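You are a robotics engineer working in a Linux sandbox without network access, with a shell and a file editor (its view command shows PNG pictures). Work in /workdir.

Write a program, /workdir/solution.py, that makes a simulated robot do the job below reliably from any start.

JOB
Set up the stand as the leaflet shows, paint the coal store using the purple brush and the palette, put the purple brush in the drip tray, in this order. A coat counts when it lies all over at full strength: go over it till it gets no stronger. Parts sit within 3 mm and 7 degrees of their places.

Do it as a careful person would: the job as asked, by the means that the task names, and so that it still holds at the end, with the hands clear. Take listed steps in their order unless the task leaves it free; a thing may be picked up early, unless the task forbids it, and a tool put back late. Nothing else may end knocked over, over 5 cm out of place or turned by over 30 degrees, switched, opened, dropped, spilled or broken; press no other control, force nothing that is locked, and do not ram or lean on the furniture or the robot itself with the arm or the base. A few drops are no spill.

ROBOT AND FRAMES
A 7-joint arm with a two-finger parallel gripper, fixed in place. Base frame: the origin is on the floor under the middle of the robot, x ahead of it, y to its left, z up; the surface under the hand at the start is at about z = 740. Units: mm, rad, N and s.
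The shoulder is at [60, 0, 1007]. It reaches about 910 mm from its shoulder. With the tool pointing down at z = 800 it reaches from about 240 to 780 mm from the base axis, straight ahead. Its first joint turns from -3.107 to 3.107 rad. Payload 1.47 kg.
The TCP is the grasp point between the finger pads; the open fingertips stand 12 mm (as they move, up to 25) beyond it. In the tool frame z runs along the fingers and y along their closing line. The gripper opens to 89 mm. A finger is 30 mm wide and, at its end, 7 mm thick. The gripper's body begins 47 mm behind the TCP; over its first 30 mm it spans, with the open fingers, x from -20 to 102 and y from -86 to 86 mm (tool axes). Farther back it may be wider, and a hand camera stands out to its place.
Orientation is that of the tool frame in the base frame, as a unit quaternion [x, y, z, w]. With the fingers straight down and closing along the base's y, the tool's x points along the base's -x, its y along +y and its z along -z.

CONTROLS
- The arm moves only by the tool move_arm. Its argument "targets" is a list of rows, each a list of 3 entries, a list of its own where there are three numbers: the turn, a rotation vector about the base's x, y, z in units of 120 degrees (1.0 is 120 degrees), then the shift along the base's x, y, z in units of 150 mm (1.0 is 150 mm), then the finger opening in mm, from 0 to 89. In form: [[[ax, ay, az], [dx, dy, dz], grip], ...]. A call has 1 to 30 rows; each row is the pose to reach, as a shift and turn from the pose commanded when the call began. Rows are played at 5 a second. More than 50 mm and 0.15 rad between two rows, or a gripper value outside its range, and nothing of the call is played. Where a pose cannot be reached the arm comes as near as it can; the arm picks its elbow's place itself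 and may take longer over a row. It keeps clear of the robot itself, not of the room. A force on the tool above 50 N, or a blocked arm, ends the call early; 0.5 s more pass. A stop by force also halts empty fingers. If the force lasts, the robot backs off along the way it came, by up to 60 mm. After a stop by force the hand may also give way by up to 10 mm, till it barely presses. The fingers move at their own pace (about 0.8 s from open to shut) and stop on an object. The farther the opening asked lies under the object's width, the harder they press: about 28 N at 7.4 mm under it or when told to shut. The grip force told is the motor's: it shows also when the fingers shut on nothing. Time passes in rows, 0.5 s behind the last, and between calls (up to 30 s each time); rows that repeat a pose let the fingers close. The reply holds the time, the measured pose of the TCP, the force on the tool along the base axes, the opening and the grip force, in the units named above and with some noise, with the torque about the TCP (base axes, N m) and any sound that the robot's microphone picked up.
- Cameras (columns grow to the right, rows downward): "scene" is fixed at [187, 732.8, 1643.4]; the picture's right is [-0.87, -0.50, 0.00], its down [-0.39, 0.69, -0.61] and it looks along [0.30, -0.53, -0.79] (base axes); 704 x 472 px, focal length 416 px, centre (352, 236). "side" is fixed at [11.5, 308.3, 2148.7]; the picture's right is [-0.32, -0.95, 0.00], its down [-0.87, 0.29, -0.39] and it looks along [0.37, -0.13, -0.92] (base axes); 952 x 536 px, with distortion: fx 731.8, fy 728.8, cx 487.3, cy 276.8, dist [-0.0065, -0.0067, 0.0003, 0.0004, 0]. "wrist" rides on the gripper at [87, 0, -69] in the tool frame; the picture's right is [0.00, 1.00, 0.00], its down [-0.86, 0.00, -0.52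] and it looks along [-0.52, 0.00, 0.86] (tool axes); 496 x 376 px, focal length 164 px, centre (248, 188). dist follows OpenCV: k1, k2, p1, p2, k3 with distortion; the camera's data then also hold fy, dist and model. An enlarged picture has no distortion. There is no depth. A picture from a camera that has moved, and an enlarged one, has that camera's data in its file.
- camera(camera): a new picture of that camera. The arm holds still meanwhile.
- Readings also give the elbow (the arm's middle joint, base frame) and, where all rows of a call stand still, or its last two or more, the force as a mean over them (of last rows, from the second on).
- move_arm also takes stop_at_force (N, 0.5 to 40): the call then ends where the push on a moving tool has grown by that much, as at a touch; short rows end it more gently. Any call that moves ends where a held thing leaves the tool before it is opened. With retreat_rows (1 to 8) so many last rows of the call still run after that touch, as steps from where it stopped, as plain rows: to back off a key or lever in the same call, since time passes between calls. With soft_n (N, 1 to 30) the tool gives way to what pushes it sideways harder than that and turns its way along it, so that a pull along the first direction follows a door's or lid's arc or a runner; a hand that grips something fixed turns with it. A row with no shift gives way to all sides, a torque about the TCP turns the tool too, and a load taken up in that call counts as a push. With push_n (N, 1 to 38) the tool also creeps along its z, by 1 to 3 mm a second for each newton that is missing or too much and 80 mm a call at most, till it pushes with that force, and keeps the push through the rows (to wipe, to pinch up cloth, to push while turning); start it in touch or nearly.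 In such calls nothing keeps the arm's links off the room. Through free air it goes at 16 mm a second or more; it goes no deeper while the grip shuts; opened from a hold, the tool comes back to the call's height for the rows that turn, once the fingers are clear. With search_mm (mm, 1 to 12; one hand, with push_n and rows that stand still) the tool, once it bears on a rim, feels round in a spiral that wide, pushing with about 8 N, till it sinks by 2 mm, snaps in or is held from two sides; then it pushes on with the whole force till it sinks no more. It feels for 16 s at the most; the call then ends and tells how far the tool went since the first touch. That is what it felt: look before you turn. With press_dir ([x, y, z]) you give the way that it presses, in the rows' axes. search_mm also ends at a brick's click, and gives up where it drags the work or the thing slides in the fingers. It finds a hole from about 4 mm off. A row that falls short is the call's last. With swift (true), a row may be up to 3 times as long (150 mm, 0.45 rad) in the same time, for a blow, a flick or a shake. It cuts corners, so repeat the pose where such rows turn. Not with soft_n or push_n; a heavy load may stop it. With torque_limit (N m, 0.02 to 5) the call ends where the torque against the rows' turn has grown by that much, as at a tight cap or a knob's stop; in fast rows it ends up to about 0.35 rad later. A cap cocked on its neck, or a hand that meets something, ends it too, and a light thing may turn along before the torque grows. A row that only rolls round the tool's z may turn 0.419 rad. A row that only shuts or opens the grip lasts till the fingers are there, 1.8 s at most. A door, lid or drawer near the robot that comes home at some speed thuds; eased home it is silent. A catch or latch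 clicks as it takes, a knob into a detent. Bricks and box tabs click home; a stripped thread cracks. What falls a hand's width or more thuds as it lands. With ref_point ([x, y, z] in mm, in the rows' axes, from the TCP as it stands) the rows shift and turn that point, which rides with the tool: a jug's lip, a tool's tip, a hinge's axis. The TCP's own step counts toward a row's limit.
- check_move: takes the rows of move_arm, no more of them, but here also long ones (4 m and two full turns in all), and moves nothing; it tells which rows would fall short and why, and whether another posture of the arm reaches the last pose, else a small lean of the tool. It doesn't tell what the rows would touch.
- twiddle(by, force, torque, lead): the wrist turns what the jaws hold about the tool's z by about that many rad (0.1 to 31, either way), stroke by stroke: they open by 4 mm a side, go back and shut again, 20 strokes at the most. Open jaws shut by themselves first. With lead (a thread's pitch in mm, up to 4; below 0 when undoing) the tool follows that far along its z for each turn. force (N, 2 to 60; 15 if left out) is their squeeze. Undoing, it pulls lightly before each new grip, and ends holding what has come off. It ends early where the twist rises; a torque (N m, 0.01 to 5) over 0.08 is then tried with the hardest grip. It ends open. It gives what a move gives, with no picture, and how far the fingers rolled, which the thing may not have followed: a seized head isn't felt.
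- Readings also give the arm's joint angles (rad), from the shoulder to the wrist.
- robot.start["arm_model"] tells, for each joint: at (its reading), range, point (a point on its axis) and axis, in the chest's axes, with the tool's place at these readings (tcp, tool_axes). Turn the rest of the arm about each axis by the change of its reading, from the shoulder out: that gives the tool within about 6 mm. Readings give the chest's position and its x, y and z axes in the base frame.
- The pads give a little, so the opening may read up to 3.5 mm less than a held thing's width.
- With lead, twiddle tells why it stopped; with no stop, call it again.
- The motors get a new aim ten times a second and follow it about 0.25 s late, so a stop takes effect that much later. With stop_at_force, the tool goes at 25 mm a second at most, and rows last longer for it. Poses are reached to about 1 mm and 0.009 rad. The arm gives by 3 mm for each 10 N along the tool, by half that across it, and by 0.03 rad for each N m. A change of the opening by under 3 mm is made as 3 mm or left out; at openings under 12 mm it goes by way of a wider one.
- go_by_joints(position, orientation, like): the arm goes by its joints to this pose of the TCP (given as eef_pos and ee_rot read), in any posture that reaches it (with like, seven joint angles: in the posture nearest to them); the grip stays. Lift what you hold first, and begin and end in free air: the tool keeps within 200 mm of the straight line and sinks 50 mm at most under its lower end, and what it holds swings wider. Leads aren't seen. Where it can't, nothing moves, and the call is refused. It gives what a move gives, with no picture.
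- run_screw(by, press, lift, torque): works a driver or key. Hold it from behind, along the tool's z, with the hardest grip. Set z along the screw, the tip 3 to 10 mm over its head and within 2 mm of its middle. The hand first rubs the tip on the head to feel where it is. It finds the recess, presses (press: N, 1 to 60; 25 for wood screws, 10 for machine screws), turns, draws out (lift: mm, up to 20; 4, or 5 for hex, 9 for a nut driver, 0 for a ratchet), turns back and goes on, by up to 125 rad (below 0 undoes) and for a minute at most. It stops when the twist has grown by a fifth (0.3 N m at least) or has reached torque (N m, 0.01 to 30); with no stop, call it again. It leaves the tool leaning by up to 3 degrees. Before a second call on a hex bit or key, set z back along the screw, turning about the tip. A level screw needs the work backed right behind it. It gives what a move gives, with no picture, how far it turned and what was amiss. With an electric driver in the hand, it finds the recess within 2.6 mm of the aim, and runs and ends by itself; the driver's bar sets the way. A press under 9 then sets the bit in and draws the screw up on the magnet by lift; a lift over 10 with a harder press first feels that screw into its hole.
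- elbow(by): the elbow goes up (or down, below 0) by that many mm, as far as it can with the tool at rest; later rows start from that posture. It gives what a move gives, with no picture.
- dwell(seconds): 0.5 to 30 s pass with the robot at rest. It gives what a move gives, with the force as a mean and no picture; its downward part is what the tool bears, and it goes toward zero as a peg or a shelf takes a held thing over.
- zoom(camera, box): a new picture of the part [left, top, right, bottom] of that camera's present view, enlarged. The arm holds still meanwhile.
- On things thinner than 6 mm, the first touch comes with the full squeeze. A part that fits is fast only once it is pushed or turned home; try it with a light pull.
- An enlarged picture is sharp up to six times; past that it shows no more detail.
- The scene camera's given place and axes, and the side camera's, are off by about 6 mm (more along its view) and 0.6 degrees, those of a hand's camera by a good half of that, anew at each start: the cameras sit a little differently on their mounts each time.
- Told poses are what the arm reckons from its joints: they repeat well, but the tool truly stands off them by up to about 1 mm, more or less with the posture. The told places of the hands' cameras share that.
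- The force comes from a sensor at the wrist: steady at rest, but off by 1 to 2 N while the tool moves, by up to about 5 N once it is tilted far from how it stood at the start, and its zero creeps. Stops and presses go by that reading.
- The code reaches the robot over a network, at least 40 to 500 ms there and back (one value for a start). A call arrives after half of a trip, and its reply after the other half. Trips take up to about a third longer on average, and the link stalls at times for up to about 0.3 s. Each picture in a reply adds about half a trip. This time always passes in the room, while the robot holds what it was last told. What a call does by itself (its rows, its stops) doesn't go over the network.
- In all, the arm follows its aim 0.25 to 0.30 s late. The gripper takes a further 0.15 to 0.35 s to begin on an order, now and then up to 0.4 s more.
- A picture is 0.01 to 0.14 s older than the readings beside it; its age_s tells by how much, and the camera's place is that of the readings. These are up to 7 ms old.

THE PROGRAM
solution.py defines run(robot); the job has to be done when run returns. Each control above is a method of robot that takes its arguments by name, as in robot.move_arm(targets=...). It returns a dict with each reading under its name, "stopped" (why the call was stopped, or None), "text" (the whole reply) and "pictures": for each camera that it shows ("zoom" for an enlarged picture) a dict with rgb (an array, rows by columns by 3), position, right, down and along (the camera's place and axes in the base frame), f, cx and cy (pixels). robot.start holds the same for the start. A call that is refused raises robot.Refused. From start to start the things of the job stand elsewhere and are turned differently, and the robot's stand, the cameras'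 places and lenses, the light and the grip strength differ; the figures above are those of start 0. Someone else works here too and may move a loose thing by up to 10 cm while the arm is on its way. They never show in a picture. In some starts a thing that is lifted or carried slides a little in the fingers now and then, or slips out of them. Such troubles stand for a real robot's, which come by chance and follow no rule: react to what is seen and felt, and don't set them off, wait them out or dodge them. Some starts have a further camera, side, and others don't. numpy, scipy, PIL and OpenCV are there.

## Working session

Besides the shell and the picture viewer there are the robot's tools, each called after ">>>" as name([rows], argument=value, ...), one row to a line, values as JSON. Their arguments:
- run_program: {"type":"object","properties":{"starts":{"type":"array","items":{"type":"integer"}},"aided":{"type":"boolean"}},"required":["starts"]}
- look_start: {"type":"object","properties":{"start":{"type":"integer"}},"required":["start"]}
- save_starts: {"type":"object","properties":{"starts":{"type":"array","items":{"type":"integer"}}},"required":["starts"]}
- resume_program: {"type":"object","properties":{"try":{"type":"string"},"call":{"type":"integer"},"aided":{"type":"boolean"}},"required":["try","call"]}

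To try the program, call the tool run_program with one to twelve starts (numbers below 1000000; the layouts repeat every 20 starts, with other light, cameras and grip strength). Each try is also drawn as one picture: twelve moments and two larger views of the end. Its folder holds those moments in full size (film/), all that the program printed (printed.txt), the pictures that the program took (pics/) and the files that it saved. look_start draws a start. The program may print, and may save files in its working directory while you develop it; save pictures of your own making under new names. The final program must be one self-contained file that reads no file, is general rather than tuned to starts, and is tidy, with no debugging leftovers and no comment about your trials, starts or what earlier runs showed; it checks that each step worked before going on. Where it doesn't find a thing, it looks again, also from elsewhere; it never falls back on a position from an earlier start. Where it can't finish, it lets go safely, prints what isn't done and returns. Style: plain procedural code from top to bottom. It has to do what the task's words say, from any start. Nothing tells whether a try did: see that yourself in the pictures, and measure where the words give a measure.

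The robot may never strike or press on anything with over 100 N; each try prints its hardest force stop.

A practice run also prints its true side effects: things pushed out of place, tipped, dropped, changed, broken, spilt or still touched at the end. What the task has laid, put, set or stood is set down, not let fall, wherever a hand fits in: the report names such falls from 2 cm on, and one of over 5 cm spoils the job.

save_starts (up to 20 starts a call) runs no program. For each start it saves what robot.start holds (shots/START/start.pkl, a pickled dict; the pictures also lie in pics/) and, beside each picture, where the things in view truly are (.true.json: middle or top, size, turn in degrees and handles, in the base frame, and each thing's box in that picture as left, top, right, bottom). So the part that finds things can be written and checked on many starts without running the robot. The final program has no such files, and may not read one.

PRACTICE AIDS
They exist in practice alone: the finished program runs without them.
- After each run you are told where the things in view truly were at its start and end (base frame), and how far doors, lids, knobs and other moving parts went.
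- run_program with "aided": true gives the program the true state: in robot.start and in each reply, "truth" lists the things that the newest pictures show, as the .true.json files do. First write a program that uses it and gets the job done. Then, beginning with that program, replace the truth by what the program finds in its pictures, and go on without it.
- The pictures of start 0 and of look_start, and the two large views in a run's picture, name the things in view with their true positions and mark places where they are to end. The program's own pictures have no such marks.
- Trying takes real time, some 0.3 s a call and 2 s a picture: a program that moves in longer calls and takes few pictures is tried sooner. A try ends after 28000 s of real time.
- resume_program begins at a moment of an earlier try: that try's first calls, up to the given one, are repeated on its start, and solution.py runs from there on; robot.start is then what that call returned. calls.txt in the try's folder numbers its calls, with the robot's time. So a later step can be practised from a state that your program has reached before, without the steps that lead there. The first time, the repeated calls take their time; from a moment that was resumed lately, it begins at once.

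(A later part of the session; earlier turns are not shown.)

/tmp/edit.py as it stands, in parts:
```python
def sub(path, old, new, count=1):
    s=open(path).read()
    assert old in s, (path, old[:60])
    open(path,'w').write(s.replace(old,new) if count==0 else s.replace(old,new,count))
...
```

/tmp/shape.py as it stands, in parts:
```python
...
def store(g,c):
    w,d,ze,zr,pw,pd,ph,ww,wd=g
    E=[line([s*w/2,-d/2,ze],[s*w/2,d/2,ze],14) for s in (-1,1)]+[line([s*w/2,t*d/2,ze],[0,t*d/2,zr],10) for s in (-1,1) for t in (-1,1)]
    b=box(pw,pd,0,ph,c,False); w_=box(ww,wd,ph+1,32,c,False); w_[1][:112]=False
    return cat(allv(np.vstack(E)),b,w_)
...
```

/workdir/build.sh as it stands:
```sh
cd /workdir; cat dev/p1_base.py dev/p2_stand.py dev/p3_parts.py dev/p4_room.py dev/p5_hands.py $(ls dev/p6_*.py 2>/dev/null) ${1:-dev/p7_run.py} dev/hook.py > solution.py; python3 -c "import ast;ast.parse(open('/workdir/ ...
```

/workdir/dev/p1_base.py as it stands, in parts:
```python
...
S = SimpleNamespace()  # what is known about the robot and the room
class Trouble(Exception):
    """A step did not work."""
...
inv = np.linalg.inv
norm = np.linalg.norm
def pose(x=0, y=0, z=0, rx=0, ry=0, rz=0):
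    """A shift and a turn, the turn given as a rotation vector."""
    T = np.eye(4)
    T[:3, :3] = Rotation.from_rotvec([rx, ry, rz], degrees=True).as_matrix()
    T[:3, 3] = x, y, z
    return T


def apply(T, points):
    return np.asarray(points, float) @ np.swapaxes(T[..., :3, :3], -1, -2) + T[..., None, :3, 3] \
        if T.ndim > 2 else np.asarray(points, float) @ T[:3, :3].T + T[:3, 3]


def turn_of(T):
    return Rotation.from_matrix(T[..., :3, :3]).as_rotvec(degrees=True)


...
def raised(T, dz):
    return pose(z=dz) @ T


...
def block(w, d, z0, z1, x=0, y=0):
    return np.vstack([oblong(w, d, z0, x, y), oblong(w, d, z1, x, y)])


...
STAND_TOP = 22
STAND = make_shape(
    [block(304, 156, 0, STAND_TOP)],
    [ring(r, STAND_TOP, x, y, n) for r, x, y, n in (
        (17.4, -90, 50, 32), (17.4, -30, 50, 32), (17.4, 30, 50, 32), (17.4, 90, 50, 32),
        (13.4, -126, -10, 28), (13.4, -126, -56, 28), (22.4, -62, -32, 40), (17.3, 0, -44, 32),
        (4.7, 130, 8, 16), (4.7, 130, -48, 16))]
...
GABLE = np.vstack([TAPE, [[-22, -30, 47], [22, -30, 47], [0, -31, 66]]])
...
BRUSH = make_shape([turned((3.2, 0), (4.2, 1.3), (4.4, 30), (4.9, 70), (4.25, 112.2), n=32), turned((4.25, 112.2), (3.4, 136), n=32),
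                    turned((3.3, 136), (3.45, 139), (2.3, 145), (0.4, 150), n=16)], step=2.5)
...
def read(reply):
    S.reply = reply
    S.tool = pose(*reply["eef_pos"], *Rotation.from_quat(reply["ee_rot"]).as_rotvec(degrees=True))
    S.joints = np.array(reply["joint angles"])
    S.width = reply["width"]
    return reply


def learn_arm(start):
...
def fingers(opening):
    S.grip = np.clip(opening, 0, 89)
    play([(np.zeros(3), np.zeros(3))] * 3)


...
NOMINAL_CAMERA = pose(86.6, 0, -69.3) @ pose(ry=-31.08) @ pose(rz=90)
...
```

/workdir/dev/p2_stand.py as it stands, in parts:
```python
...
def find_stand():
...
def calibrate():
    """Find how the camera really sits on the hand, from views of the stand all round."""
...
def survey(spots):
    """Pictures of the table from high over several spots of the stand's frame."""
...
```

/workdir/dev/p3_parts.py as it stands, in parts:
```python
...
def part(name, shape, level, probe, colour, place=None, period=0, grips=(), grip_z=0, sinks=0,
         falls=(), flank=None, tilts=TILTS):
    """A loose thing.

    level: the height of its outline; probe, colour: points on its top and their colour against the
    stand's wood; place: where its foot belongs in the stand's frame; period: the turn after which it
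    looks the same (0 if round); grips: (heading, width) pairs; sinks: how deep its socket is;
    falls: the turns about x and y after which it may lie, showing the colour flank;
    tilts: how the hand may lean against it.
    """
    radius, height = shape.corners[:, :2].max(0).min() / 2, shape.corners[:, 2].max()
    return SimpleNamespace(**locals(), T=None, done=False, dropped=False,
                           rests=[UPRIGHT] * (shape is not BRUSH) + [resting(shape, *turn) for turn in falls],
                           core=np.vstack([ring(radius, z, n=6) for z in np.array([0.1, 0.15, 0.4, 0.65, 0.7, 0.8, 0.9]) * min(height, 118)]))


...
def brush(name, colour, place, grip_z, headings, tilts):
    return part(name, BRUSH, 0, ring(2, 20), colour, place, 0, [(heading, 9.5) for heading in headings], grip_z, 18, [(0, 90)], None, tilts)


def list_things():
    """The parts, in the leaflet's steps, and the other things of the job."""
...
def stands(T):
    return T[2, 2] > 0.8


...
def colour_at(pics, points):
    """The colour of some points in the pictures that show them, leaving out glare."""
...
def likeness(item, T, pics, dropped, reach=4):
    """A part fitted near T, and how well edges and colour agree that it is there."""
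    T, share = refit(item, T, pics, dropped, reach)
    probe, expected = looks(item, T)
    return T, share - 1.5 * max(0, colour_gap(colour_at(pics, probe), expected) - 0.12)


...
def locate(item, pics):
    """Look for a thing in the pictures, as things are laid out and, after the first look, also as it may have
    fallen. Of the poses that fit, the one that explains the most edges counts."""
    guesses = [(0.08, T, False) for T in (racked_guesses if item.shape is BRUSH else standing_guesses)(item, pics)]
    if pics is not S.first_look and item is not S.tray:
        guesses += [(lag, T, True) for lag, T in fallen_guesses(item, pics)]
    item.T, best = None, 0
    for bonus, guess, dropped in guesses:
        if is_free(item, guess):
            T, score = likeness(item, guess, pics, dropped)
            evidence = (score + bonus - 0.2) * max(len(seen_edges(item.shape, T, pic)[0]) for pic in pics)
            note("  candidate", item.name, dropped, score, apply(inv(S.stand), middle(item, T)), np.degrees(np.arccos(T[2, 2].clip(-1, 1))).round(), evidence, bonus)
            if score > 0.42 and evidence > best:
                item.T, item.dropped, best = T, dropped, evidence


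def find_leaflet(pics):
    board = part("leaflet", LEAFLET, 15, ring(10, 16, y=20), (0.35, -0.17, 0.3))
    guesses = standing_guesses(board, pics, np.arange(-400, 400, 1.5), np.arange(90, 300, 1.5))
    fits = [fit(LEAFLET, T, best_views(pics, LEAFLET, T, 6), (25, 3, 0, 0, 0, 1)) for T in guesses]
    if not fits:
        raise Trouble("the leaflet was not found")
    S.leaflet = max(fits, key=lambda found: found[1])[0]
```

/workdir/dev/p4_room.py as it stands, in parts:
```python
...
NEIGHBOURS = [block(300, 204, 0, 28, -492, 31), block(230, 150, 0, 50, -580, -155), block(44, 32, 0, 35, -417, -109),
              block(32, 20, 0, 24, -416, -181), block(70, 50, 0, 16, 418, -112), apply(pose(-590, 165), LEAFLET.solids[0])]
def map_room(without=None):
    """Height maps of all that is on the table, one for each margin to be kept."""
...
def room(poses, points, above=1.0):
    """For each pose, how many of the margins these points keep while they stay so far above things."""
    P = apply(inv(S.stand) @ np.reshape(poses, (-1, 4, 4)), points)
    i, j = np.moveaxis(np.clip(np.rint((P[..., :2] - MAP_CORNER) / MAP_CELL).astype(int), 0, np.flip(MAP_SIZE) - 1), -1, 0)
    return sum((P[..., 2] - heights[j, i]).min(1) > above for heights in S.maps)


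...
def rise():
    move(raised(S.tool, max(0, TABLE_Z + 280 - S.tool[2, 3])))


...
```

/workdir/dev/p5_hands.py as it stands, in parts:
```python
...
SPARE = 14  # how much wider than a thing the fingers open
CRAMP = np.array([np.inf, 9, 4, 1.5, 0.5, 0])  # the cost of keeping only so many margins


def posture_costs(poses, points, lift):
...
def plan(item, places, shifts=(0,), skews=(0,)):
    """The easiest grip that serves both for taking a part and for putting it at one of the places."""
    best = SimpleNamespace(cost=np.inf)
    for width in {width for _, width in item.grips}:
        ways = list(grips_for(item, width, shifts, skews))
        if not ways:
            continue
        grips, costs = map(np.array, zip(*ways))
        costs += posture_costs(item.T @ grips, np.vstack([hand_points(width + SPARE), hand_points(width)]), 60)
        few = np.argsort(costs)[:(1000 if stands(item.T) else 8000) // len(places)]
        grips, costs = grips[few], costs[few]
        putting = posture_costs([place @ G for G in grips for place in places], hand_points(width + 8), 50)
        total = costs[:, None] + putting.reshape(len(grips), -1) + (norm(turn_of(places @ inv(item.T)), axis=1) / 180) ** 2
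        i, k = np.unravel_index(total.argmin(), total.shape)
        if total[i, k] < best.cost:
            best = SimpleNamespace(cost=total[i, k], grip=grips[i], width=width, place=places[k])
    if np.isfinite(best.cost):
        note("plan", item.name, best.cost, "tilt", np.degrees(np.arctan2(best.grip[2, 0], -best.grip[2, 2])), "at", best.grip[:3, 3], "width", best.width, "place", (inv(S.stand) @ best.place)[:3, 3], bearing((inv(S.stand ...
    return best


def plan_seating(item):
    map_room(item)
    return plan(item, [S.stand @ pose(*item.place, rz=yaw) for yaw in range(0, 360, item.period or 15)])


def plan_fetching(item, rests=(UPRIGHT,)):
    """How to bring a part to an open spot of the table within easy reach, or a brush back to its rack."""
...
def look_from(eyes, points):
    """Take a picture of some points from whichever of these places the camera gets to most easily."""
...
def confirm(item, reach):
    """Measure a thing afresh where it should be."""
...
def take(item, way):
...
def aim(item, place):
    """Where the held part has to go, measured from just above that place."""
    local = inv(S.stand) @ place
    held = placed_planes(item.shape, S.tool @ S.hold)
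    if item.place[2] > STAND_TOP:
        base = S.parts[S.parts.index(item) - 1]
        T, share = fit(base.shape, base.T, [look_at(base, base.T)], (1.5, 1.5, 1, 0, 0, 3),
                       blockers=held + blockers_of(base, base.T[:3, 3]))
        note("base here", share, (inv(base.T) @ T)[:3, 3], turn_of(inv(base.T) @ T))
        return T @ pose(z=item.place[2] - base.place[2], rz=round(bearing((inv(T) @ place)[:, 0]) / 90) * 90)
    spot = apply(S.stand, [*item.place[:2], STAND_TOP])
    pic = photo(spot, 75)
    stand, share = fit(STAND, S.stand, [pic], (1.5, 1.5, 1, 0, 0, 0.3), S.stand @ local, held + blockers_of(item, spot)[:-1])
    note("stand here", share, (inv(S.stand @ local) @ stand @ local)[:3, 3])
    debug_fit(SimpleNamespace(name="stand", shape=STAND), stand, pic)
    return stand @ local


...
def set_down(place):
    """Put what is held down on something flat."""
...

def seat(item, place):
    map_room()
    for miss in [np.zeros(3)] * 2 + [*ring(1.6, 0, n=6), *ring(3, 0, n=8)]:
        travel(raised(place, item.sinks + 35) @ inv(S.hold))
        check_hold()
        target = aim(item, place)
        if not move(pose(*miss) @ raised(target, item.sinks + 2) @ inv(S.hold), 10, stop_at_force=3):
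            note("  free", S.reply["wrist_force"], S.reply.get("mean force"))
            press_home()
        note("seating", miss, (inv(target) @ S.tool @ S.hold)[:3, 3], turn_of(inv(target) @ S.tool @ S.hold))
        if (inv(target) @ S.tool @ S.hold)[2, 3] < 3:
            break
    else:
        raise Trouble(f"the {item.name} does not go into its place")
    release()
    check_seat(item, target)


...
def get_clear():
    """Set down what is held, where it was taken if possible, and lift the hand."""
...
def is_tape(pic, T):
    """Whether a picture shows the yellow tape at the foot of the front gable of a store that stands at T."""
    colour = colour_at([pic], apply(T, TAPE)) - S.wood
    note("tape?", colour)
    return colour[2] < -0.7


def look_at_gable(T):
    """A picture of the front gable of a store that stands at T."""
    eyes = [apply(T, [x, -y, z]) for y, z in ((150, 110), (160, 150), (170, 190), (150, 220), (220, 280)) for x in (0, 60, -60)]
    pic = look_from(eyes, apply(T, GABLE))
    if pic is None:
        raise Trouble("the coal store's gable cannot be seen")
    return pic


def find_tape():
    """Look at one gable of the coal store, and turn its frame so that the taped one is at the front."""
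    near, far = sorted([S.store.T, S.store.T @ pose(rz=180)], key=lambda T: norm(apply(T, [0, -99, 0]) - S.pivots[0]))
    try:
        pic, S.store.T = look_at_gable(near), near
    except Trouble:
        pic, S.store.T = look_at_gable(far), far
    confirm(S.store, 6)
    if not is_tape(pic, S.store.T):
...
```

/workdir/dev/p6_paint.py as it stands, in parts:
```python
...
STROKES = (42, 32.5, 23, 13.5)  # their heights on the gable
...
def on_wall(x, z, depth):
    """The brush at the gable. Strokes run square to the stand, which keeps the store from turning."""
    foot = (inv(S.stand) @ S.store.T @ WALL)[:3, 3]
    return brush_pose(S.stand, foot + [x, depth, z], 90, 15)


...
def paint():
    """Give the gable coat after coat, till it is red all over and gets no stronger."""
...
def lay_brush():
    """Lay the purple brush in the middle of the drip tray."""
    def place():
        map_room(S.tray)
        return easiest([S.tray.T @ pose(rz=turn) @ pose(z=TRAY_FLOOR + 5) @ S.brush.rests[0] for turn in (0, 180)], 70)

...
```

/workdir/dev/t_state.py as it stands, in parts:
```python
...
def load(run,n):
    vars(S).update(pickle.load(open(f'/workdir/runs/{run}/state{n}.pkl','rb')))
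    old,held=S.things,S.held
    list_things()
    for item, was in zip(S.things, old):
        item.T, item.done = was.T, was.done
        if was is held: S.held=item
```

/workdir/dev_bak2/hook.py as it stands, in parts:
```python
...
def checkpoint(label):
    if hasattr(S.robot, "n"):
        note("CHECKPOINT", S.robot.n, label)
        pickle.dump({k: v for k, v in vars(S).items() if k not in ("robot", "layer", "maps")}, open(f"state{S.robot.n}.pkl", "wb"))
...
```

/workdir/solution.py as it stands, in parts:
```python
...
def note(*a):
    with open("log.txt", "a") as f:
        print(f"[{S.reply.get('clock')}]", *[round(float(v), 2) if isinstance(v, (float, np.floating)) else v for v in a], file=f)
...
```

```bash
cd /workdir; cat dev/p6_paint.py dev/p7_run.py dev/hook.py; cat resume.txt; cat lg.sh; ls runs | tail -30; wc -l /tmp/f_*.txt; ps aux | grep t_fall | head
```

```text
# ---------------------------------------------------------------- painting

PAINT_TOP = 18  # of the paint on the palette
TRAY_FLOOR = 4
WALL = pose(y=-29.5, rx=90)  # in the store's frame: x to the right, y up, z out of the taped gable
STROKES = (42, 32.5, 23, 13.5)  # their heights on the gable


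def brush_pose(frame, tip, heading, pitch):
    """The brush with its tip at a point of a frame, pointing along heading and down by pitch."""
    return frame @ pose(*tip, rz=heading) @ pose(ry=90 + pitch) @ pose(z=-150)


def on_wall(x, z, depth):
    """The brush at the gable. Strokes run square to the stand, which keeps the store from turning."""
    foot = (inv(S.stand) @ S.store.T @ WALL)[:3, 3]
    return brush_pose(S.stand, foot + [x, depth, z], 90, 15)


def easiest(places, lift):
    """Of several places for the held thing, the one that is easiest for the arm."""
    costs = posture_costs(np.array(places) @ inv(S.hold), hand_points(int(S.width)), lift) + 0.05 * np.arange(len(places))
    note("easiest", costs)
    if np.isinf(costs.min()):
        raise Trouble(f"the {S.held.name} cannot be brought there")
    return places[costs.argmin()]


def take_brush():
    if S.held is None:
        take(S.brush, make_ready(S.brush, lambda: plan(S.brush, [on_wall(0, min(STROKES), 0)])))
        move(raised(S.tool, 50))
        check_hold()


def bristles_are_red():
    points = apply(S.tool @ S.hold, block(1, 3, 140, 146))
    colour = colour_at([photo(points, 25)], points) - S.wood
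    note("bristles", colour)
    return colour[1] > 0.4


def load_brush():
    """Touch the paint on the palette till the bristles are red."""
    map_room()
    back = bearing((inv(S.palette.T) @ S.stand)[:, 1])
    place = easiest([brush_pose(S.palette.T, (0, 0, PAINT_TOP), back + turn, pitch) for pitch in (45, 35) for turn in (0, 10)], 30)
    travel(raised(place, 20) @ inv(S.hold))
    for deeper in (1, 3, 5):
        check_hold()
        move(raised(place, 5) @ inv(S.hold), 10, stop_at_force=2)
        st = move(raised(place, -deeper) @ inv(S.hold), 0.4, stop_at_force=1)
        note('dip', st and st[:20], apply(inv(S.palette.T) @ S.tool @ S.hold, [0, 0, 150]), S.reply['wrist_force'])
        move(raised(place, 20) @ inv(S.hold))
        if bristles_are_red():
            return
    raise Trouble("the brush takes no paint")


def stroke(z, end, depth):
    """Brush from the gable's middle to both its sides and back, at one height."""
    travel(on_wall(0, z, -20) @ inv(S.hold))
    check_hold()
    across = np.r_[np.linspace(0, -end, 9), -end, np.linspace(-end, end, 17), end, np.linspace(end, 0, 9)]
    course = [(0, -10), (0, -5), (0, -2), (0, -0.5), *[(x, depth) for x in across], (0, -5), (0, -20), (0, -20)]
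    for k in range(0, len(course), 30):
        stopped = play([(np.zeros(3), (on_wall(x, z, d) @ inv(S.hold) - S.tool)[:3, 3]) for x, d in course[k:k + 30]])
        if stopped:
            raise Trouble(stopped)


def wall_redness():
    """Measure where the store stands and, always from the same place, how red each square of the gable is."""
    if S.view is None:
        pic = look_at_gable(S.store.T)
        S.view = S.tool
    else:
        map_room()
        travel(S.view)
        pic = photo(apply(S.store.T, GABLE), 15)
    T = S.store.T
    S.store.T, share = fit(STORE, T, [pic], (1.5, 1.5, 0.5, 0.3, 0.3, 3), blockers=blockers_of(S.store, T[:3, 3]))
    note('store', share, (inv(T) @ S.store.T)[:3, 3], turn_of(inv(T) @ S.store.T))
    note_truth(S.store)
    if share < 0.35:
        raise Trouble("the coal store is no longer in its place")
    image = plan_view(pic, S.store.T @ WALL, np.arange(-17, 17, 0.25), np.arange(11, 45, 0.25), 0)[0]
    debug_wall(pic)
    return log_colour(cv2.resize(image.astype(np.float32), (5, 5), interpolation=cv2.INTER_AREA))[..., 1]


def paint():
    """Give the gable coat after coat, till it is red all over and gets no stronger."""
    take_brush()
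    redness, depth = wall_redness(), 1.2
    if S.bare is None:
        S.bare = redness
    for _ in range(5):
        for z, end in zip(STROKES, (16, -16, 16, -16)):
            load_brush()
            stroke(z, end, depth)
        before, redness = redness, wall_redness()
        coat = redness - S.bare
        note("coat", np.median(coat), coat.min(), "gain", (redness - before).max(), "\n", coat[::-1])
        if coat.min() < max(0.12, 0.7 * np.median(coat)):
            depth += 0.5
        elif (redness - before).max() < 0.2 * np.median(coat):
            S.painted = True
            return
    raise Trouble("the coat does not come to full strength")


def lay_brush():
    """Lay the purple brush in the middle of the drip tray."""
    def place():
        map_room(S.tray)
        return easiest([S.tray.T @ pose(rz=turn) @ pose(z=TRAY_FLOOR + 5) @ S.brush.rests[0] for turn in (0, 180)], 70)

    take_brush()
    goal = raised(place(), 70)
    map_room()
    travel(goal @ inv(S.hold))
    check_hold()
    confirm(S.tray, 8)
    set_down(raised(place(), -5))
    confirm(S.brush, 5)
    S.brush.done = (abs(apply(inv(S.tray.T) @ S.brush.T, [[0, 0, 0], [0, 0, 150]])) < [86, 21, 13]).all()
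    note("in tray", apply(inv(S.tray.T) @ S.brush.T, [[0, 0, 0], [0, 0, 150]]))
    if not S.brush.done:
        raise Trouble("the purple brush does not lie in the tray")

# ---------------------------------------------------------------- the job

SURVEY = (-300, -120), (-200, 60), (-70, -130), (70, 60), (200, -120), (300, 40)


def get_ready(robot):
    S.robot, S.mount, S.grip, S.held, S.looks = robot, NOMINAL_CAMERA, 89, None, 0
    S.view, S.bare, S.painted = None, None, False
    read(robot.start)
    learn_arm(robot.start)
    list_things()
    find_stand()
    near = calibrate()
    pics = survey(SURVEY)
    S.wood = colour_at(pics, apply(S.stand, np.linspace([-140, -72, STAND_TOP], [140, -72, STAND_TOP])))
    find_leaflet(pics + near)
    for item in S.things:
        locate(item, pics)
    S.rack = [apply(inv(S.stand) @ item.T, block(32, 64, z - 5, z + 5, 11)) for item in S.things for z in (33, 102)
              if item.shape is BRUSH and item.T is not None]


def look_again():
    """Survey the table from other places than before, and find what is not where it was."""
    S.looks += 1
    move(raised(S.tool, max(0, TABLE_Z + 260 - S.tool[2, 3])))
    if S.held is None:
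        fingers(89)
    pics = survey(np.add(SURVEY, apply(pose(rz=140 * S.looks), [45, 0, 0])[:2]))
    for item in S.things:
        if item.T is not None and not item.done and item.shape is not BRUSH and likeness(item, item.T, pics)[1] < 0.42:
            item.T = None
    for item in S.things:
        if item.T is None and item is not S.held:
            locate(item, pics)


def next_part(left):
    """Within a step the order is free: a part that is hard to get at waits till others have made room."""
    efforts = []
    for item in left:
        effort = 0 if len(left) == 1 else 7 if item.T is None else plan_seating(item).cost
        efforts.append(effort if effort <= 7 else min(effort, plan_fetching(item).cost))
        if efforts[-1] < 7:
            break
    return left[np.argmin(efforts)]


def put_in_place(item):
    if item is S.store:
        find_tape()
    way = plan_seating(item)
    if way.cost > 6:
        detour = plan_fetching(item)
        if detour.cost + 3 < way.cost:
            take(item, detour)
            set_down(detour.place)
            confirm(item, [], 9)
            way = plan_seating(item)
    take(item, way)
    seat(item, way.place)
    if item is S.store and not is_tape(look_at_gable(item.T), item.T):
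        item.done = False
        raise Trouble("the taped gable is not at the front")


def persist(step, *needed):
    """Do a step with the things that it needs, and try again after troubles."""
    for attempt in range(5):
        try:
            for item in needed:
                if item.T is None and item is not S.held:
                    look_again()
                    if item.T is None:
                        raise Trouble(f"the {item.name} was not found")
            return step()
        except Trouble as trouble:
            note("TROUBLE", trouble)
            if attempt == 4:
                raise
            if S.held is not S.brush:
                get_clear()


def run(robot):
    try:
        get_ready(robot)
        for step in S.steps:
            while left := [item for item in step if not item.done]:
                item = next_part(left)
                checkpoint(item.name)
                persist(lambda: put_in_place(item), item)
        checkpoint("painting")
        if not S.painted:
            persist(paint, S.brush)
        checkpoint("tray")
        persist(lay_brush, S.brush, S.tray)
    except Trouble as trouble:
        get_clear()
        left = [f"put the {item.name} in place" for item in S.parts if not item.done]
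        left += ["paint the gable"] * (not S.painted) + ["lay the purple brush in the tray"] * (not S.brush.done)
        print(f"Stopped, as {trouble}. Not done: {', '.join(left)}.")
        note("GAVE UP", trouble)
    move(raised(S.tool, max(0, TABLE_Z + 280 - S.tool[2, 3])))


import pickle, time, os
np.set_printoptions(precision=2, suppress=True, linewidth=200)
_log = []
def note(*a):
    with open("log.txt", "a") as f:
        print(f"[{S.reply.get('clock')}]", *[round(float(v), 2) if isinstance(v, (float, np.floating)) else v for v in a], file=f)
def debug_fit(item, T, pic):
    k = 2
    im = cv2.resize(pic.rgb, None, fx=k, fy=k, interpolation=cv2.INTER_CUBIC)[..., ::-1].copy()
    for u, v in seen_edges(item.shape, T, pic)[1]:
        cv2.circle(im, (int(((u + .5) * k - .5) * 16), int(((v + .5) * k - .5) * 16)), 14, (0, 255, 0), -1, cv2.LINE_AA, 4)
    _log.append(1)
    note('   fit picture', len(_log))
    cv2.imwrite(f"fit{len(_log):03d}_{item.name.replace(' ', '_')}.jpg", im)
    tr = [t for t in S.reply.get("truth", [])]
    pickle.dump(dict(name=item.name, T=T, pic=SimpleNamespace(**{k: v for k, v in vars(pic).items() if k != "clear"}), stand=S.stand, held=S.held is item, width=S.width, truth=tr), open(f"fit{len(_log):03d}.pkl", "wb"))

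def note_truth(item):
    if "truth" not in S.reply: return
    S.reply = S.robot.dwell(seconds=0.5)
    key = {"brown pot": "brown", "red pot": "red paint", "cream pot": "cream", "grey pot": "grey", "red brush": "round brush"}.get(item.name, item.name)
    for t in S.reply.get("truth", []):
        if key in t["name"]:
            c = apply(inv(S.stand), t.get("centre", t.get("top")))
            note("      TRUTH", t["name"], c, "yaw", (t.get("yaw", 0) - bearing(S.stand[:, 0]) + 180) % 360 - 180, "tilt", t.get("tilt"), "foot", t.get("foot_top_z"))
class _Count:
    def __init__(self, robot, n=0):
        self._r, self.n, self.start, self.Refused = robot, n, robot.start, robot.Refused
    def __getattr__(self, name):
        f = getattr(self._r, name)
        def g(**k):
            self.n += 1
            return f(**k)
        return g
def _plain(pics):
    return [SimpleNamespace(**{k: v for k, v in vars(p).items() if k != "clear"}) for p in pics]
def checkpoint(label):
    if hasattr(S.robot, "n"):
        note("CHECKPOINT", S.robot.n, label)
        pickle.dump({k: v for k, v in vars(S).items() if k not in ("robot", "layer", "maps", "first_look")}, open(f"state{S.robot.n}.pkl", "wb"))
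        if not os.path.exists("first.pkl") and hasattr(S, "first_look"): pickle.dump(_plain(S.first_look), open("first.pkl", "wb"))
_run, _get_ready = run, get_ready
def get_ready(robot):
    if robot.start["clock"] > 1:
        states = [(line.split(), pickle.load(open("/workdir/runs/%s/state%s.pkl" % tuple(line.split()), "rb"))) for line in open("/workdir/resume.txt") if line.strip()]
        (folder, n), state = min(states, key=lambda s: norm(s[1]["joints"] - robot.start["joint angles"]) + 0.001 * abs(s[1]["reply"]["clock"] - robot.start["clock"]))
        S.view, S.bare, S.painted = None, None, False
        vars(S).update(state)
        S.robot = _Count(robot, int(n))
        first = f"/workdir/runs/{folder}/first.pkl"
        S.first_look = pickle.load(open(first, "rb")) if os.path.exists(first) else pickle.load(open(f"/workdir/sv/{folder.split('start')[1]}.pkl", "rb"))["pics"]
        old, held = S.things, S.held
        list_things()
        for item, was in zip(S.things, old):
            item.T, item.done, item.dropped = was.T, was.done, getattr(was, "dropped", False)
            if hasattr(was, "home"): item.home = was.home
            if was is held: S.held = item
        read(robot.start)
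        note("RESUMED", folder, n)
    else:
        _get_ready(_Count(robot))
def debug_wall(pic):
    _log.append(1)
    im = plan_view(pic, S.store.T @ pose(y=-29, rx=90), np.arange(-28, 28, 0.2), np.arange(-2, 70, 0.2), 0)[0][::-1]
    cv2.imwrite(f'w_{len(_log):03d}.png', im[..., ::-1])
    pickle.dump((SimpleNamespace(**{k: v for k, v in vars(pic).items() if k != "clear"}), S.store.T, S.wood), open(f'w_{len(_log):03d}.pkl', 'wb'))
026_start0 215
026_start3 223
026_start6 223
026_start9 173
026_start13 248
026_start16 193
grep -v -E "candidate|calibration|fit picture|leaflet" /workdir/runs/$1/log.txt | tail -n +3
024_start1
024_start11
024_start15
024_start18
024_start3
024_start5
025_start1
025_start11
025_start15
025_start16
025_start18
025_start2
025_start3
025_start4
025_start6
025_start7
025_start8
025_start9
026_start0
026_start13
026_start16
026_start3
026_start6
026_start9
027_start0
028_start3
029_start6
030_start9
031_start13
032_start16
  3 /tmp/f_0.txt
  3 /tmp/f_13.txt
  6 total
agent     7240  0.0  0.0   3660  2412 ?        S    20:03   0:00 xargs -P 2 -I{} sh -c python3 t_fall2.py {} > /tmp/f_{}.txt 2>&1
agent     7242  0.0  0.1   5260  4196 ?        S    20:03   0:00 sh -c python3 t_fall2.py 13 > /tmp/f_13.txt 2>&1
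agent     7243  0.0  0.1   5260  4184 ?        S    20:03   0:00 sh -c python3 t_fall2.py 0 > /tmp/f_0.txt 2>&1
agent     7354  0.0  0.0   4320  2644 ?        S    20:05   0:00 grep t_fall
```

```bash
cd /workdir/dev; cat edit.py; python3 - <<'EOF'
import re
p='p5_hands.py'
s=open(p).read()
s=s.replace('''CRAMP = np.array([np.inf, 9, 4, 1.5, 0.5, 0])  # the cost of keeping only so many margins
''','''CRAMP = np.array([np.inf, 9, 4, 1.5, 0.5, 0])  # the cost of keeping only so many margins
NO_WAY = SimpleNamespace(cost=np.inf)
''')
s=s.replace('''    best = SimpleNamespace(cost=np.inf)
    for width''','''    best = NO_WAY
    for width''')
s=s.replace('''def seat(item, place):
''','''def make_ready(item, planner):
    """The way to take a part for its next use. If it lies badly for that, it is first put down elsewhere:
    standing if it can be, else on its side."""
    way = planner(item)
    on_side = [rest @ pose(rz=spin) for rest in item.rests if abs(rest[2, 2]) < 0.5
               for spin in range(0, 360, min(item.period, 180) or 45)]
    for limit in (6, np.inf, np.inf):
        if way.cost < limit:
            break
        detour = plan_fetching(item)
        if np.isinf(min(detour.cost, way.cost)) and not stands(item.T):
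            detour = plan_fetching(item, on_side)
        if way.cost <= detour.cost + 3:
            break
        take(item, detour)
        set_down(detour.place)
        confirm(item, 9)
        way = planner(item)
    return way


def seat(item, place):
''')
a=s.index('def look_at_gable(T):')
s=s[:a]+'''def look_at_gable(T):
    """A picture of the front gable of a store that stands at T, if it can be had."""
    eyes = [apply(T, [x, -y, z]) for y, z in ((150, 110), (160, 150), (170, 190), (150, 220), (220, 280)) for x in (0, 60, -60)]
    return look_from(eyes, apply(T, GABLE))


def plan_store(store):
    """The coal store is seated only once it stands and a look at one gable has told which is the taped one."""
    for T in sorted([store.T, store.T @ pose(rz=180)], key=lambda T: norm(apply(T, [0, -99, 0]) - S.pivots[0])):
        if stands(T) and (pic := look_at_gable(T)):
            store.T = T
            confirm(store, 6)
            if not is_tape(pic, store.T):
                store.T = store.T @ pose(rz=180)
            return plan_seating(store)
    return NO_WAY
'''
s=s.replace('''        note("base here", share, (inv(base.T) @ T)[:3, 3], turn_of(inv(base.T) @ T))
''','''        note("base here", share, (inv(base.T) @ T)[:3, 3], turn_of(inv(base.T) @ T))
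        if share < 0.2:
            base.T, base.done = None, False
            raise Trouble(f"the {base.name} is no longer in its place")
''')
open(p,'w').write(s)

p='p6_paint.py'
s=open(p).read()
s=s.replace('''def take_brush():
    if S.held is None:
        take(S.brush, make_ready(S.brush, lambda: plan(S.brush, [on_wall(0, min(STROKES), 0)])))
''','''def plan_painting(item):
    map_room(item)
    return plan(item, [on_wall(0, min(STROKES), 0)])


def take_brush():
    if S.held is None:
        take(S.brush, make_ready(found(S.brush), plan_painting))
''')
s=s.replace('''        pic = look_at_gable(S.store.T)
        S.view = S.tool
''','''        if not (pic := look_at_gable(S.store.T)):
            raise Trouble("the coal store's gable cannot be seen")
        S.view = S.tool
''')
s=s.replace('''    if share < 0.35:
        raise Trouble("the coal store is no longer''','''    if share < 0.35:
        S.store.T, S.store.done = None, False
        raise Trouble("the coal store is no longer''')
s=s.replace('''    take_brush()
    goal = raised(place(), 70)''','''    found(S.tray)
    take_brush()
    goal = raised(place(), 70)''')
open(p,'w').write(s)
EOF
grep -n "found" p*.py | grep -v "not found" ; grep -h "base here" ../runs/02[2-5]*/log.txt | awk '{print $4}' | sort -n | head -20 | tr '\n' ' '; echo; grep -h "\] store " ../runs/0*/log.txt | awk '{print $3}' | sort -n | head | tr '\n' ' '
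```

```text
def sub(path, old, new, count=1):
    s=open(path).read()
    assert old in s, (path, old[:60])
    open(path,'w').write(s.replace(old,new) if count==0 else s.replace(old,new,count))
def between(path, a, b, new):
    s=open(path).read()
    i=s.index(a); j=s.index(b,i) if b else len(s)
    open(path,'w').write(s[:i]+new+s[j:])
p2_stand.py:52:            S.stand, share = max(fits, key=lambda found: found[1])
p3_parts.py:146:    found = []
p3_parts.py:167:                    found.append((score[k], S.stand @ pose(XS[i[k]], YS[j[k]]) @ T))
p3_parts.py:170:    for score, T in sorted(found, key=lambda entry: -entry[0]):
p3_parts.py:265:    S.leaflet = max(fits, key=lambda found: found[1])[0]
p5_hands.py:166:    T, share = max([firm] + [(U, share - 0.1 - 0.1 * max(0, U[2, 3] - T[2, 3])) for U, share in slid], key=lambda found: found[1])
p6_paint.py:37:        take(S.brush, make_ready(found(S.brush), plan_painting))
p6_paint.py:127:    found(S.tray)
0.0 0.7 0.76 0.81 0.82 0.83 0.84 0.85 0.85 0.86 0.88 0.89 0.9 0.91 0.93 0.93 0.95 0.95 0.95 0.95 
0.63 0.66 0.68 0.69 0.73 0.74 0.76 0.77 0.78 0.79 
```

```bash
cd /workdir; grep -l "base here 0.0" runs/*/log.txt; f=$(grep -l "base here 0.0" runs/*/log.txt | head -1); grep -v candidate $f | grep -B14 -A14 "base here 0.0" | cut -c1-220; cat /tmp/f_*.txt | cut -c1-200
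```

```text
runs/025_start15/log.txt
[551.2] seated 0.83 [-0.07 -0.36  0.23] [-0.07  0.03 -0.39] or 0.85 [-0.09 -0.42  0.37] [-0.2   0.09 -0.41]
[551.2]    fit picture 57
[552.9]       TRUTH wooden painting handle [  1.1  -43.93  32.67] yaw -89.99 tilt 0 foot [745.0, 802.0]
[552.9] CHECKPOINT 301 cradle
[552.9] plan cradle 3.89 tilt 30.0 at [ 0.   -0.   26.61] width 68 place [  0. -44.  53.] 0.0
[561.4] travel 21 rows, height 95.8 joints [ 0.69  1.1  -0.67  1.03  0.15  0.88  1.06] planned [ 0.37  1.   -0.04  1.01 -0.53  0.94  1.36]
[561.4]    fit picture 58
[561.4] confirm cradle 0.98 [0.44 1.14 1.37] [0.   0.   0.14]
[565.1]    fit picture 59
[565.1] confirm cradle 0.99 [0.07 0.04 0.18] [0.   0.   0.02]
[569.1] gripped 67.9 21.9 [0.2, -0.1, 0.8]
[576.7] travel 24 rows, height 88.2 joints [ 1.39  0.81 -0.89  1.62  0.1   0.89  1.42] planned [ 0.74  0.59 -0.03  1.59 -0.6   1.01  1.84]
[576.7] hold 0.93 [0.92 0.76 0.61 0.61 0.54 0.36 0.28] [ 0.31  0.01 -0.08] [ 0.02 -0.01 -0.11] 67.9
[576.7]    fit picture 60
[576.7] base here 0.0 [-0. -0. -0.] [-0.  0. -0.]
[580.2]   free [0.2, -0.1, 0.2] None
[583.0]   pressed 10.9 [0.1, -0.2, 0.2] [0.17, -0.17, 0.09] None
[585.8]   pressed 0.2 [0.4, -0.3, 1.6] [0.45, -0.2, 2.76] None
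[585.8] seating [0. 0. 0.] [-0.09  0.55  0.93] [-0.22 -0.18 -0.24]
[589.5] seated 0.97 [-0.19  0.34  0.88] [ 0.13  0.07 -0.34] or 0.98 [-0.15  0.37  1.03] [ 0.33  0.03 -0.37]
[589.5]    fit picture 61
[591.2]       TRUTH model cradle [  0.39 -43.23  59.67] yaw -0.99 tilt 0 foot [793.0, 807.0]
[591.2] CHECKPOINT 320 coal store
[593.7] travel 6 rows, height 120.22 joints [ 1.02  1.13 -0.67  0.97  0.1   0.81  1.  ] planned [ 0.72  1.03 -0.05  0.94 -0.59  0.89  1.28]
[593.7]    fit picture 62
[593.7] confirm coal store 0.37 [-0.12  7.69 -0.07] [ 0.    0.   -0.88]
[593.7] tape? [-0.33 -0.16  0.32]
[593.7] plan coal store 9.22 tilt 56.0 at [-24.   0.  45.] width 60 place [-260. -100.    0.] 0.0
[603.1] travel 16 rows, height 155.01 joints [-0.04  1.37  0.83  0.84 -0.03  0.38 -1.02] planned [ 0.25  1.24  0.11  0.77  1.01  0.54 -1.43]
0 brown pot ok 0.65 102 wrong 43 rank [0, 2] [-251.  -92.   17.] err 0.9 tilt 90 90 33
0 red pot ok 0.8 129 wrong 0 rank [0, 1, 2] [108. 151.  17.] err 0.5 tilt 90 90 29
0 cream pot ok 0.67 107 wrong 58 rank [0, 1, 2] [ 276. -147.   17.] err 0.9 tilt 84 90 32
0 grey pot ok 0.59 88 wrong 55 rank [0, 2, 3] [ 236. -113.   17.] err 3.3 tilt 90 90 34
0 thimble cup ok 0.79 62 wrong 20 rank [0, 1] [196. -93.  13.] err 1.2 tilt 180 180 31
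13 brown pot BAD 0.44 46 wrong 46 rank [] [451. -57.  16.] err 434.2 tilt 83 90 33
13 red pot ok 0.81 140 wrong 39 rank [0, 1, 2] [-259.   74.   16.] err 1.4 tilt 90 90 30
13 cream pot ok 0.76 129 wrong 2 rank [0, 1, 2] [-263.  -14.   16.] err 1.8 tilt 90 90 32
13 grey pot NOT FOUND [-206. -116.   16.] 90 rank [] [] 34
13 thimble cup ok 0.93 68 wrong 24 rank [0, 5, 7] [472.  28.  14.] err 1.7 tilt 77 79 29
13 thimble cup BAD 0.62 39 wrong 39 rank [2] [481. -65.  13.] err 1.4 tilt 180 5 30
```

```bash
cd /workdir/dev; python3 - <<'EOF'
from edit import *
sub('p5_hands.py','        if share < 0.2:\n            base.T','        if 0 < share < 0.2:  # with 0 the held part hides it all\n            base.T')
sub('p6_paint.py','found(S.brush)','located(S.brush)')
sub('p6_paint.py','found(S.tray)','located(S.tray)')
sub('p3_parts.py','''def find_leaflet(pics):''','''def located(item):
    if item.T is None:
        raise Trouble(f"the {item.name} was not found")
    return item


def find_leaflet(pics):''')
open('p7_run.py','w').write('''
# ---------------------------------------------------------------- the job

SURVEY = (-300, -120), (-200, 60), (-70, -130), (70, 60), (200, -120), (300, 40)


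def get_ready(robot):
    S.robot, S.mount, S.grip, S.held = robot, NOMINAL_CAMERA, 89, None
    S.view, S.bare, S.painted = None, None, False
    read(robot.start)
    learn_arm(robot.start)
    list_things()
    find_stand()
    near = calibrate()
    S.first_look = pics = survey(SURVEY)
    S.wood = colour_at(pics, apply(S.stand, np.linspace([-140, -72, STAND_TOP], [140, -72, STAND_TOP])))
    find_leaflet(pics + near)
    for item in S.things:
        locate(item, pics)


def look_again(troubles):
    """Survey the table again, every other time from new places, and find what is not where it was."""
    rise()
    if S.held is None:
        fingers(89)
    pics = survey(np.add(SURVEY, apply(pose(rz=70 * troubles), [0 if troubles % 2 else 45, 0, 0])[:2]))
    for item in S.things:
        if item.T is not None and not item.done and likeness(item, item.T, pics, item.dropped)[1] < 0.42:
            note("gone?", item.name)
            item.T = None
    for item in S.things:
        if item.T is None and item is not S.held:
            locate(item, pics)


def next_part(left):
    """Within a step the order is free: a part that is hard to get at waits till others have made room."""
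    efforts = []
    for item in left:
        effort = 0 if len(left) == 1 else np.inf if item.T is None else plan_seating(item).cost
        efforts.append(effort if effort <= 7 or item.T is None else min(effort, plan_fetching(item).cost, 99))
        if efforts[-1] < 7:
            break
    return located(left[np.argmin(efforts)])


def put_in_place(item):
    way = make_ready(item, plan_store if item is S.store else plan_seating)
    take(item, way)
    seat(item, way.place)
    if item is S.store and (pic := look_at_gable(item.T)) and not is_tape(pic, item.T):
        item.done = False
        raise Trouble("the taped gable is not at the front")


def next_step():
    for step in S.steps:
        if left := [item for item in step if not item.done]:
            return put_in_place(next_part(left))
    lay_brush() if S.painted else paint()


def work():
    """Take step after step. After a trouble, get clear, see where things are now, and go on from there."""
    troubles = 0
    for _ in range(50):
        try:
            checkpoint(troubles)
            if any(item.T is None and item is not S.held for item in S.things):
                look_again(troubles)
            next_step()
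            troubles = 0
        except Trouble as trouble:
            note("TROUBLE", trouble)
            troubles += 1
            if troubles == 7:
                raise
            if S.held is not S.brush or troubles > 1 or not S.store.done:
                get_clear()
        if S.brush.done:
            return rise()
    raise Trouble("too much went wrong")


def run(robot):
    try:
        get_ready(robot)
        work()
    except Trouble as trouble:
        left = [f"put the {item.name} in place" for item in S.parts if not item.done]
        left += ["paint the gable"] * (not S.painted) + ["lay the purple brush in the tray"] * (not S.brush.done)
        print(f"Stopped, as {trouble}. Not done: {', '.join(left)}.")
        note("GAVE UP", trouble)
        if S.held is not None:
            get_clear()
        rise()

''')
EOF
grep -n "S.rack\|\.home" p*.py hook.py
```

```text
p4_room.py:14:    solids = STAND.solids + S.rack + NEIGHBOURS + [board]
p5_hands.py:72:        return plan(item, [item.home])
hook.py:58:            if hasattr(was, "home"): item.home = was.home
```

```bash
cd /workdir; python3 - <<'EOF'
import json,glob
f=sorted(glob.glob('shots/0/**/*side*.true.json',recursive=True))[0]
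d=json.load(open(f))
d=d if isinstance(d,list) else d.get('things',d)
for t in d: print({k:v for k,v in t.items() if k in('name','size','centre','top','fixed','kind')})
EOF
grep -h -B0 "TROUBLE" runs/0{19,2[0-5]}*/log.txt | sed 's/^\[[0-9.]*\] //' | cut -c1-70 | sort | uniq -c | sort -rn
```

```text
{'name': 'stubby brown paint pot', 'centre': [581.0, 538.0, 775.0], 'size': [34.0, 34.0, 70.0]}
{'name': 'stubby red paint pot', 'centre': [674.0, 560.0, 775.0], 'size': [34.0, 34.0, 70.0]}
{'name': 'stubby cream paint pot', 'centre': [500.0, 540.0, 775.0], 'size': [34.0, 34.0, 70.0]}
{'name': 'stubby grey paint pot', 'centre': [415.0, 519.0, 775.0], 'size': [34.0, 34.0, 70.0]}
{'name': 'thimble cup', 'centre': [434.0, 32.0, 753.0], 'size': [30.0, 29.0, 26.0]}
{'name': 'thimble cup', 'centre': [375.0, 25.0, 753.0], 'size': [30.0, 29.0, 26.0]}
{'name': 'brush washing beaker', 'centre': [389.0, 586.0, 764.0], 'size': [44.0, 44.0, 48.0]}
{'name': 'dabbing sponge', 'centre': [617.0, 459.0, 755.0], 'size': [20.0, 32.0, 30.0]}
{'name': 'wooden painting handle', 'centre': [374.0, -47.0, 768.0], 'size': [34.0, 34.0, 57.0]}
{'name': 'model cradle', 'centre': [597.0, 45.0, 747.0], 'size': [54.0, 68.0, 14.0]}
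{'name': 'coal store', 'centre': [668.0, -45.0, 774.0], 'size': [49.0, 60.0, 69.0]}
{'name': 'palette', 'centre': [480.0, -59.0, 749.0], 'size': [42.0, 52.0, 18.0]}
{'name': 'red round brush', 'centre': [432.0, 372.0, 756.0], 'size': [10.0, 10.0, 150.0]}
{'name': 'red round brush', 'centre': [474.0, 372.0, 756.0], 'size': [10.0, 10.0, 150.0]}
{'name': 'purple brush', 'centre': [474.0, 166.0, 756.0], 'size': [10.0, 10.0, 150.0]}
{'name': 'drip tray', 'top': [407.0, 164.0, 744.0], 'size': [172.0, 42.0]}
     98 --
     31 TROUBLE the coal store was not found
     27 TROUBLE the coal store is not where it was
      7 TROUBLE there is no free way for the hand
      5 TROUBLE the hand met something
      5 TROUBLE the coal store does not go into its place
      4 TROUBLE the thimble cup is not where it was
      4 TROUBLE the beaker was not found
      3 TROUBLE the taped gable is not at the front
      2 TROUBLE the thimble cup does not sit in its place
      2 TROUBLE the palette slipped out of the fingers
      2 TROUBLE the cradle slipped out of the fingers
      2 TROUBLE the beaker slipped out of the fingers
      1 TROUBLE the thimble cup slipped out of the fingers
      1 TROUBLE the red pot slipped out of the fingers
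      1 TROUBLE the handle is not where it was
      1 TROUBLE the coal store is not between the fingers
      1 TROUBLE the brown pot slipped out of the fingers
```

View /workdir/start0/pics/000_side.png

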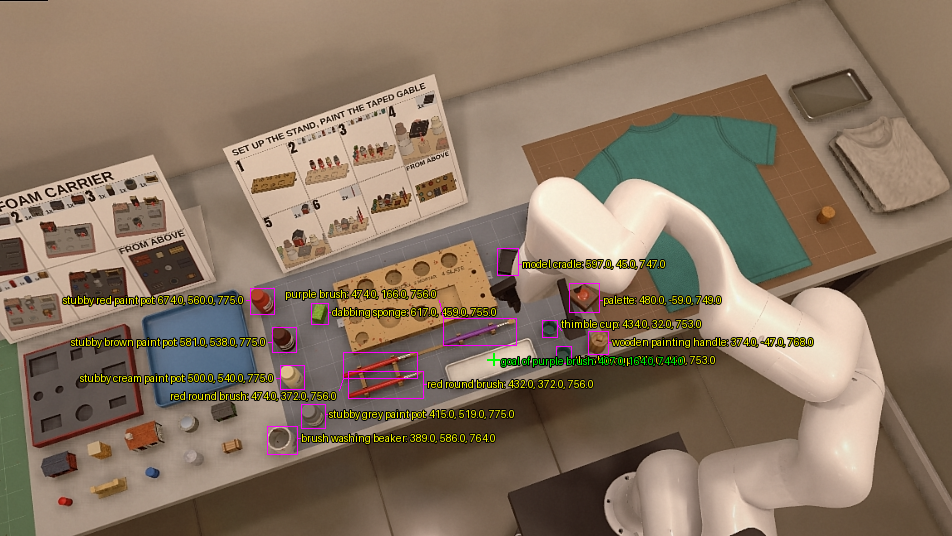

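```bash
cd /workdir/dev; python3 - <<'EOF'
from edit import *
sub('p3_parts.py','T=None, done=False, dropped=False,','T=None, home=None, done=False, dropped=False,')
sub('p3_parts.py','''                item.T, item.dropped, best = T, dropped, evidence
''','''                item.T, item.dropped, best = T, dropped, evidence
    if item.shape is BRUSH and item.home is None and not item.dropped:
        item.home = item.T
''')
sub('p4_room.py','''    solids = STAND.solids + S.rack + NEIGHBOURS + [board]
''','''    racks = [apply(to_stand @ item.home, block(32, 64, z - 5, z + 5, 11)) for item in S.things if item.home is not None for z in (33, 102)]
    solids = STAND.solids + racks + NEIGHBOURS + [board]
''')
sub('p5_hands.py','''        return plan(item, [item.home])
''','''        return NO_WAY if item.home is None else plan(item, [item.home])
''')
sub('hook.py','''            if hasattr(was, "home"): item.home = was.home
''','''            item.home = was.home if hasattr(was, "home") else None
        if not hasattr(old[0], "home"):
            for item in S.things:
                if item.shape is BRUSH:
                    T, item.T = item.T, None
                    locate(item, S.first_look); item.T = T
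''')
sub('hook.py','''            self.n += 1
            return f(**k)
''','''            self.n += 1
            r = f(**k)
            for t in r.get("truth", []):
                if "centre" in t and (S.held is None or norm(np.subtract(t["centre"], r["eef_pos"])) > 90) and hasattr(S, "stand"):
                    known = _where.setdefault(t["name"], [])
                    c = np.array(t["centre"])
                    if all(norm(c - k0) > 6 for k0 in known):
                        if len(known) >= (2 if t["name"] in ("thimble cup", "red round brush") else 1):
                            note("      AT", t["name"], apply(inv(S.stand), c), "tilt", t.get("tilt"), "hand", apply(inv(S.stand), r["eef_pos"]))
                        known.append(c)
            return r
''')
sub('hook.py','class _Count:','_where = {}\nclass _Count:')
EOF
cd ..; sh build.sh; cat dev/t_det4.py; cat dev/t_plan.py; cat dev/t_state.py; cat /tmp/f_*.txt | cut -c1-200
```

```text
from off import *
load_parts(globals(),'p1_base','p2_stand','p3_parts')
only=sys.argv[1].split(',')
for s in map(int,sys.argv[2:]):
    t0=time.time()
    d=pickle.load(open(f'/workdir/sv/{s}.pkl','rb')); S.stand=d['stand']; pics=d['pics']
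    S.wood=colour_at(pics,apply(S.stand,np.linspace([-140,-72,22],[140,-72,22])))
    list_things(); print('start',s)
    for it in S.things:
        if any(o in it.name for o in only): locate(it,pics)
    print([(n,xy,round(y)) for n,xy,y in truth(s) if any(o in n for o in only)],round(time.time()-t0,1))
from off import *
load_parts(globals(),'p1_base','p2_stand','p3_parts','p4_room','p5_hands')
key={'brown pot':'brown','red pot':'red paint','cream pot':'cream','grey pot':'grey','thimble cup':'cup','coal store':'store','drip tray':'tray','red brush':'round brush'}
def setup(s):
    st=pickle.load(open(f'/workdir/shots/{s}/start.pkl','rb')); learn_arm(st); read(st); S.held=None; S.grip=89
    S.stand,S.leaflet=pickle.load(open(f'/workdir/sv/l{s}.pkl','rb'))
    tr=truth(s); list_things()
    for it in S.things:
        k=[i for i,t in enumerate(tr) if key.get(it.name,it.name) in t[0]][0]; n,xy,y=tr.pop(k)
        it.T=S.stand@(pose(*xy)@on_side(16,75) if it.shape is BRUSH else pose(*xy,rz=y))
    S.rack = [apply(inv(S.stand) @ item.T, block(32, 64, z - 5, z + 5, 11)) for item in S.things for z in (33, 102) if item.shape is BRUSH]
    S.store.period=360
if __name__=='__main__':
  note=lambda *a:None
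  def tl(p): return '' if np.isinf(p.cost) else f" t{np.degrees(np.arctan2(p.grip[2, 0], -p.grip[2, 2])):.0f} s{norm(p.grip[:2,3]):.0f}"
  for s in map(int,sys.argv[1:]):
    t0=time.time(); setup(s); out=[]
    for it in S.parts:
        p=plan_seating(it)
        if p.cost>4.5:
            f=plan_fetching(it); out.append(f'{it.name} {p.cost:.1f}{tl(p)} fetch {f.cost:.1f}{tl(f)}')
            if f.cost<p.cost:
                it.T=f.place; out[-1]+=f' to {(inv(S.stand)@it.T)[:2,3]} then {plan_seating(it).cost:.1f}'
        it.T=S.stand@pose(*it.place)
    print(s,' | '.join(out),round(time.time()-t0,1),flush=True)
from off import *
import glob
load_parts(globals(),'p1_base','p2_stand','p3_parts','p4_room','p5_hands',*[f[13:-3] for f in glob.glob('/workdir/dev/p6_*.py')])
def load(run,n):
    vars(S).update(pickle.load(open(f'/workdir/runs/{run}/state{n}.pkl','rb')))
    old,held=S.things,S.held
    list_things()
    for item, was in zip(S.things, old):
        item.T, item.done = was.T, was.done
        if was is held: S.held=item
0 brown pot ok 0.65 102 wrong 43 rank [0, 2] [-251.  -92.   17.] err 0.9 tilt 90 90 33
0 red pot ok 0.8 129 wrong 0 rank [0, 1, 2] [108. 151.  17.] err 0.5 tilt 90 90 29
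0 cream pot ok 0.67 107 wrong 58 rank [0, 1, 2] [ 276. -147.   17.] err 0.9 tilt 84 90 32
0 grey pot ok 0.59 88 wrong 55 rank [0, 2, 3] [ 236. -113.   17.] err 3.3 tilt 90 90 34
0 thimble cup ok 0.79 62 wrong 20 rank [0, 1] [196. -93.  13.] err 1.2 tilt 180 180 31
0 sponge ok 0.77 78 wrong 44 rank [0, 1, 2] [-115. -132.   12.] err 1.4 tilt 89 93 35
0 handle ok 0.62 96 wrong 51 rank [0, 1, 2] [-62.  28.  39.] err 1.4 tilt 90 89 34
13 brown pot BAD 0.44 46 wrong 46 rank [] [451. -57.  16.] err 434.2 tilt 83 90 33
13 red pot ok 0.81 140 wrong 39 rank [0, 1, 2] [-259.   74.   16.] err 1.4 tilt 90 90 30
13 cream pot ok 0.76 129 wrong 2 rank [0, 1, 2] [-263.  -14.   16.] err 1.8 tilt 90 90 32
13 grey pot NOT FOUND [-206. -116.   16.] 90 rank [] [] 34
13 thimble cup ok 0.93 68 wrong 24 rank [0, 5, 7] [472.  28.  14.] err 1.7 tilt 77 79 29
13 thimble cup BAD 0.62 39 wrong 39 rank [2] [481. -65.  13.] err 1.4 tilt 180 5 30
13 beaker ok 0.75 95 wrong 35 rank [0, 1, 2] [-53. -30.  43.] err 0.9 tilt 90 90 30
```

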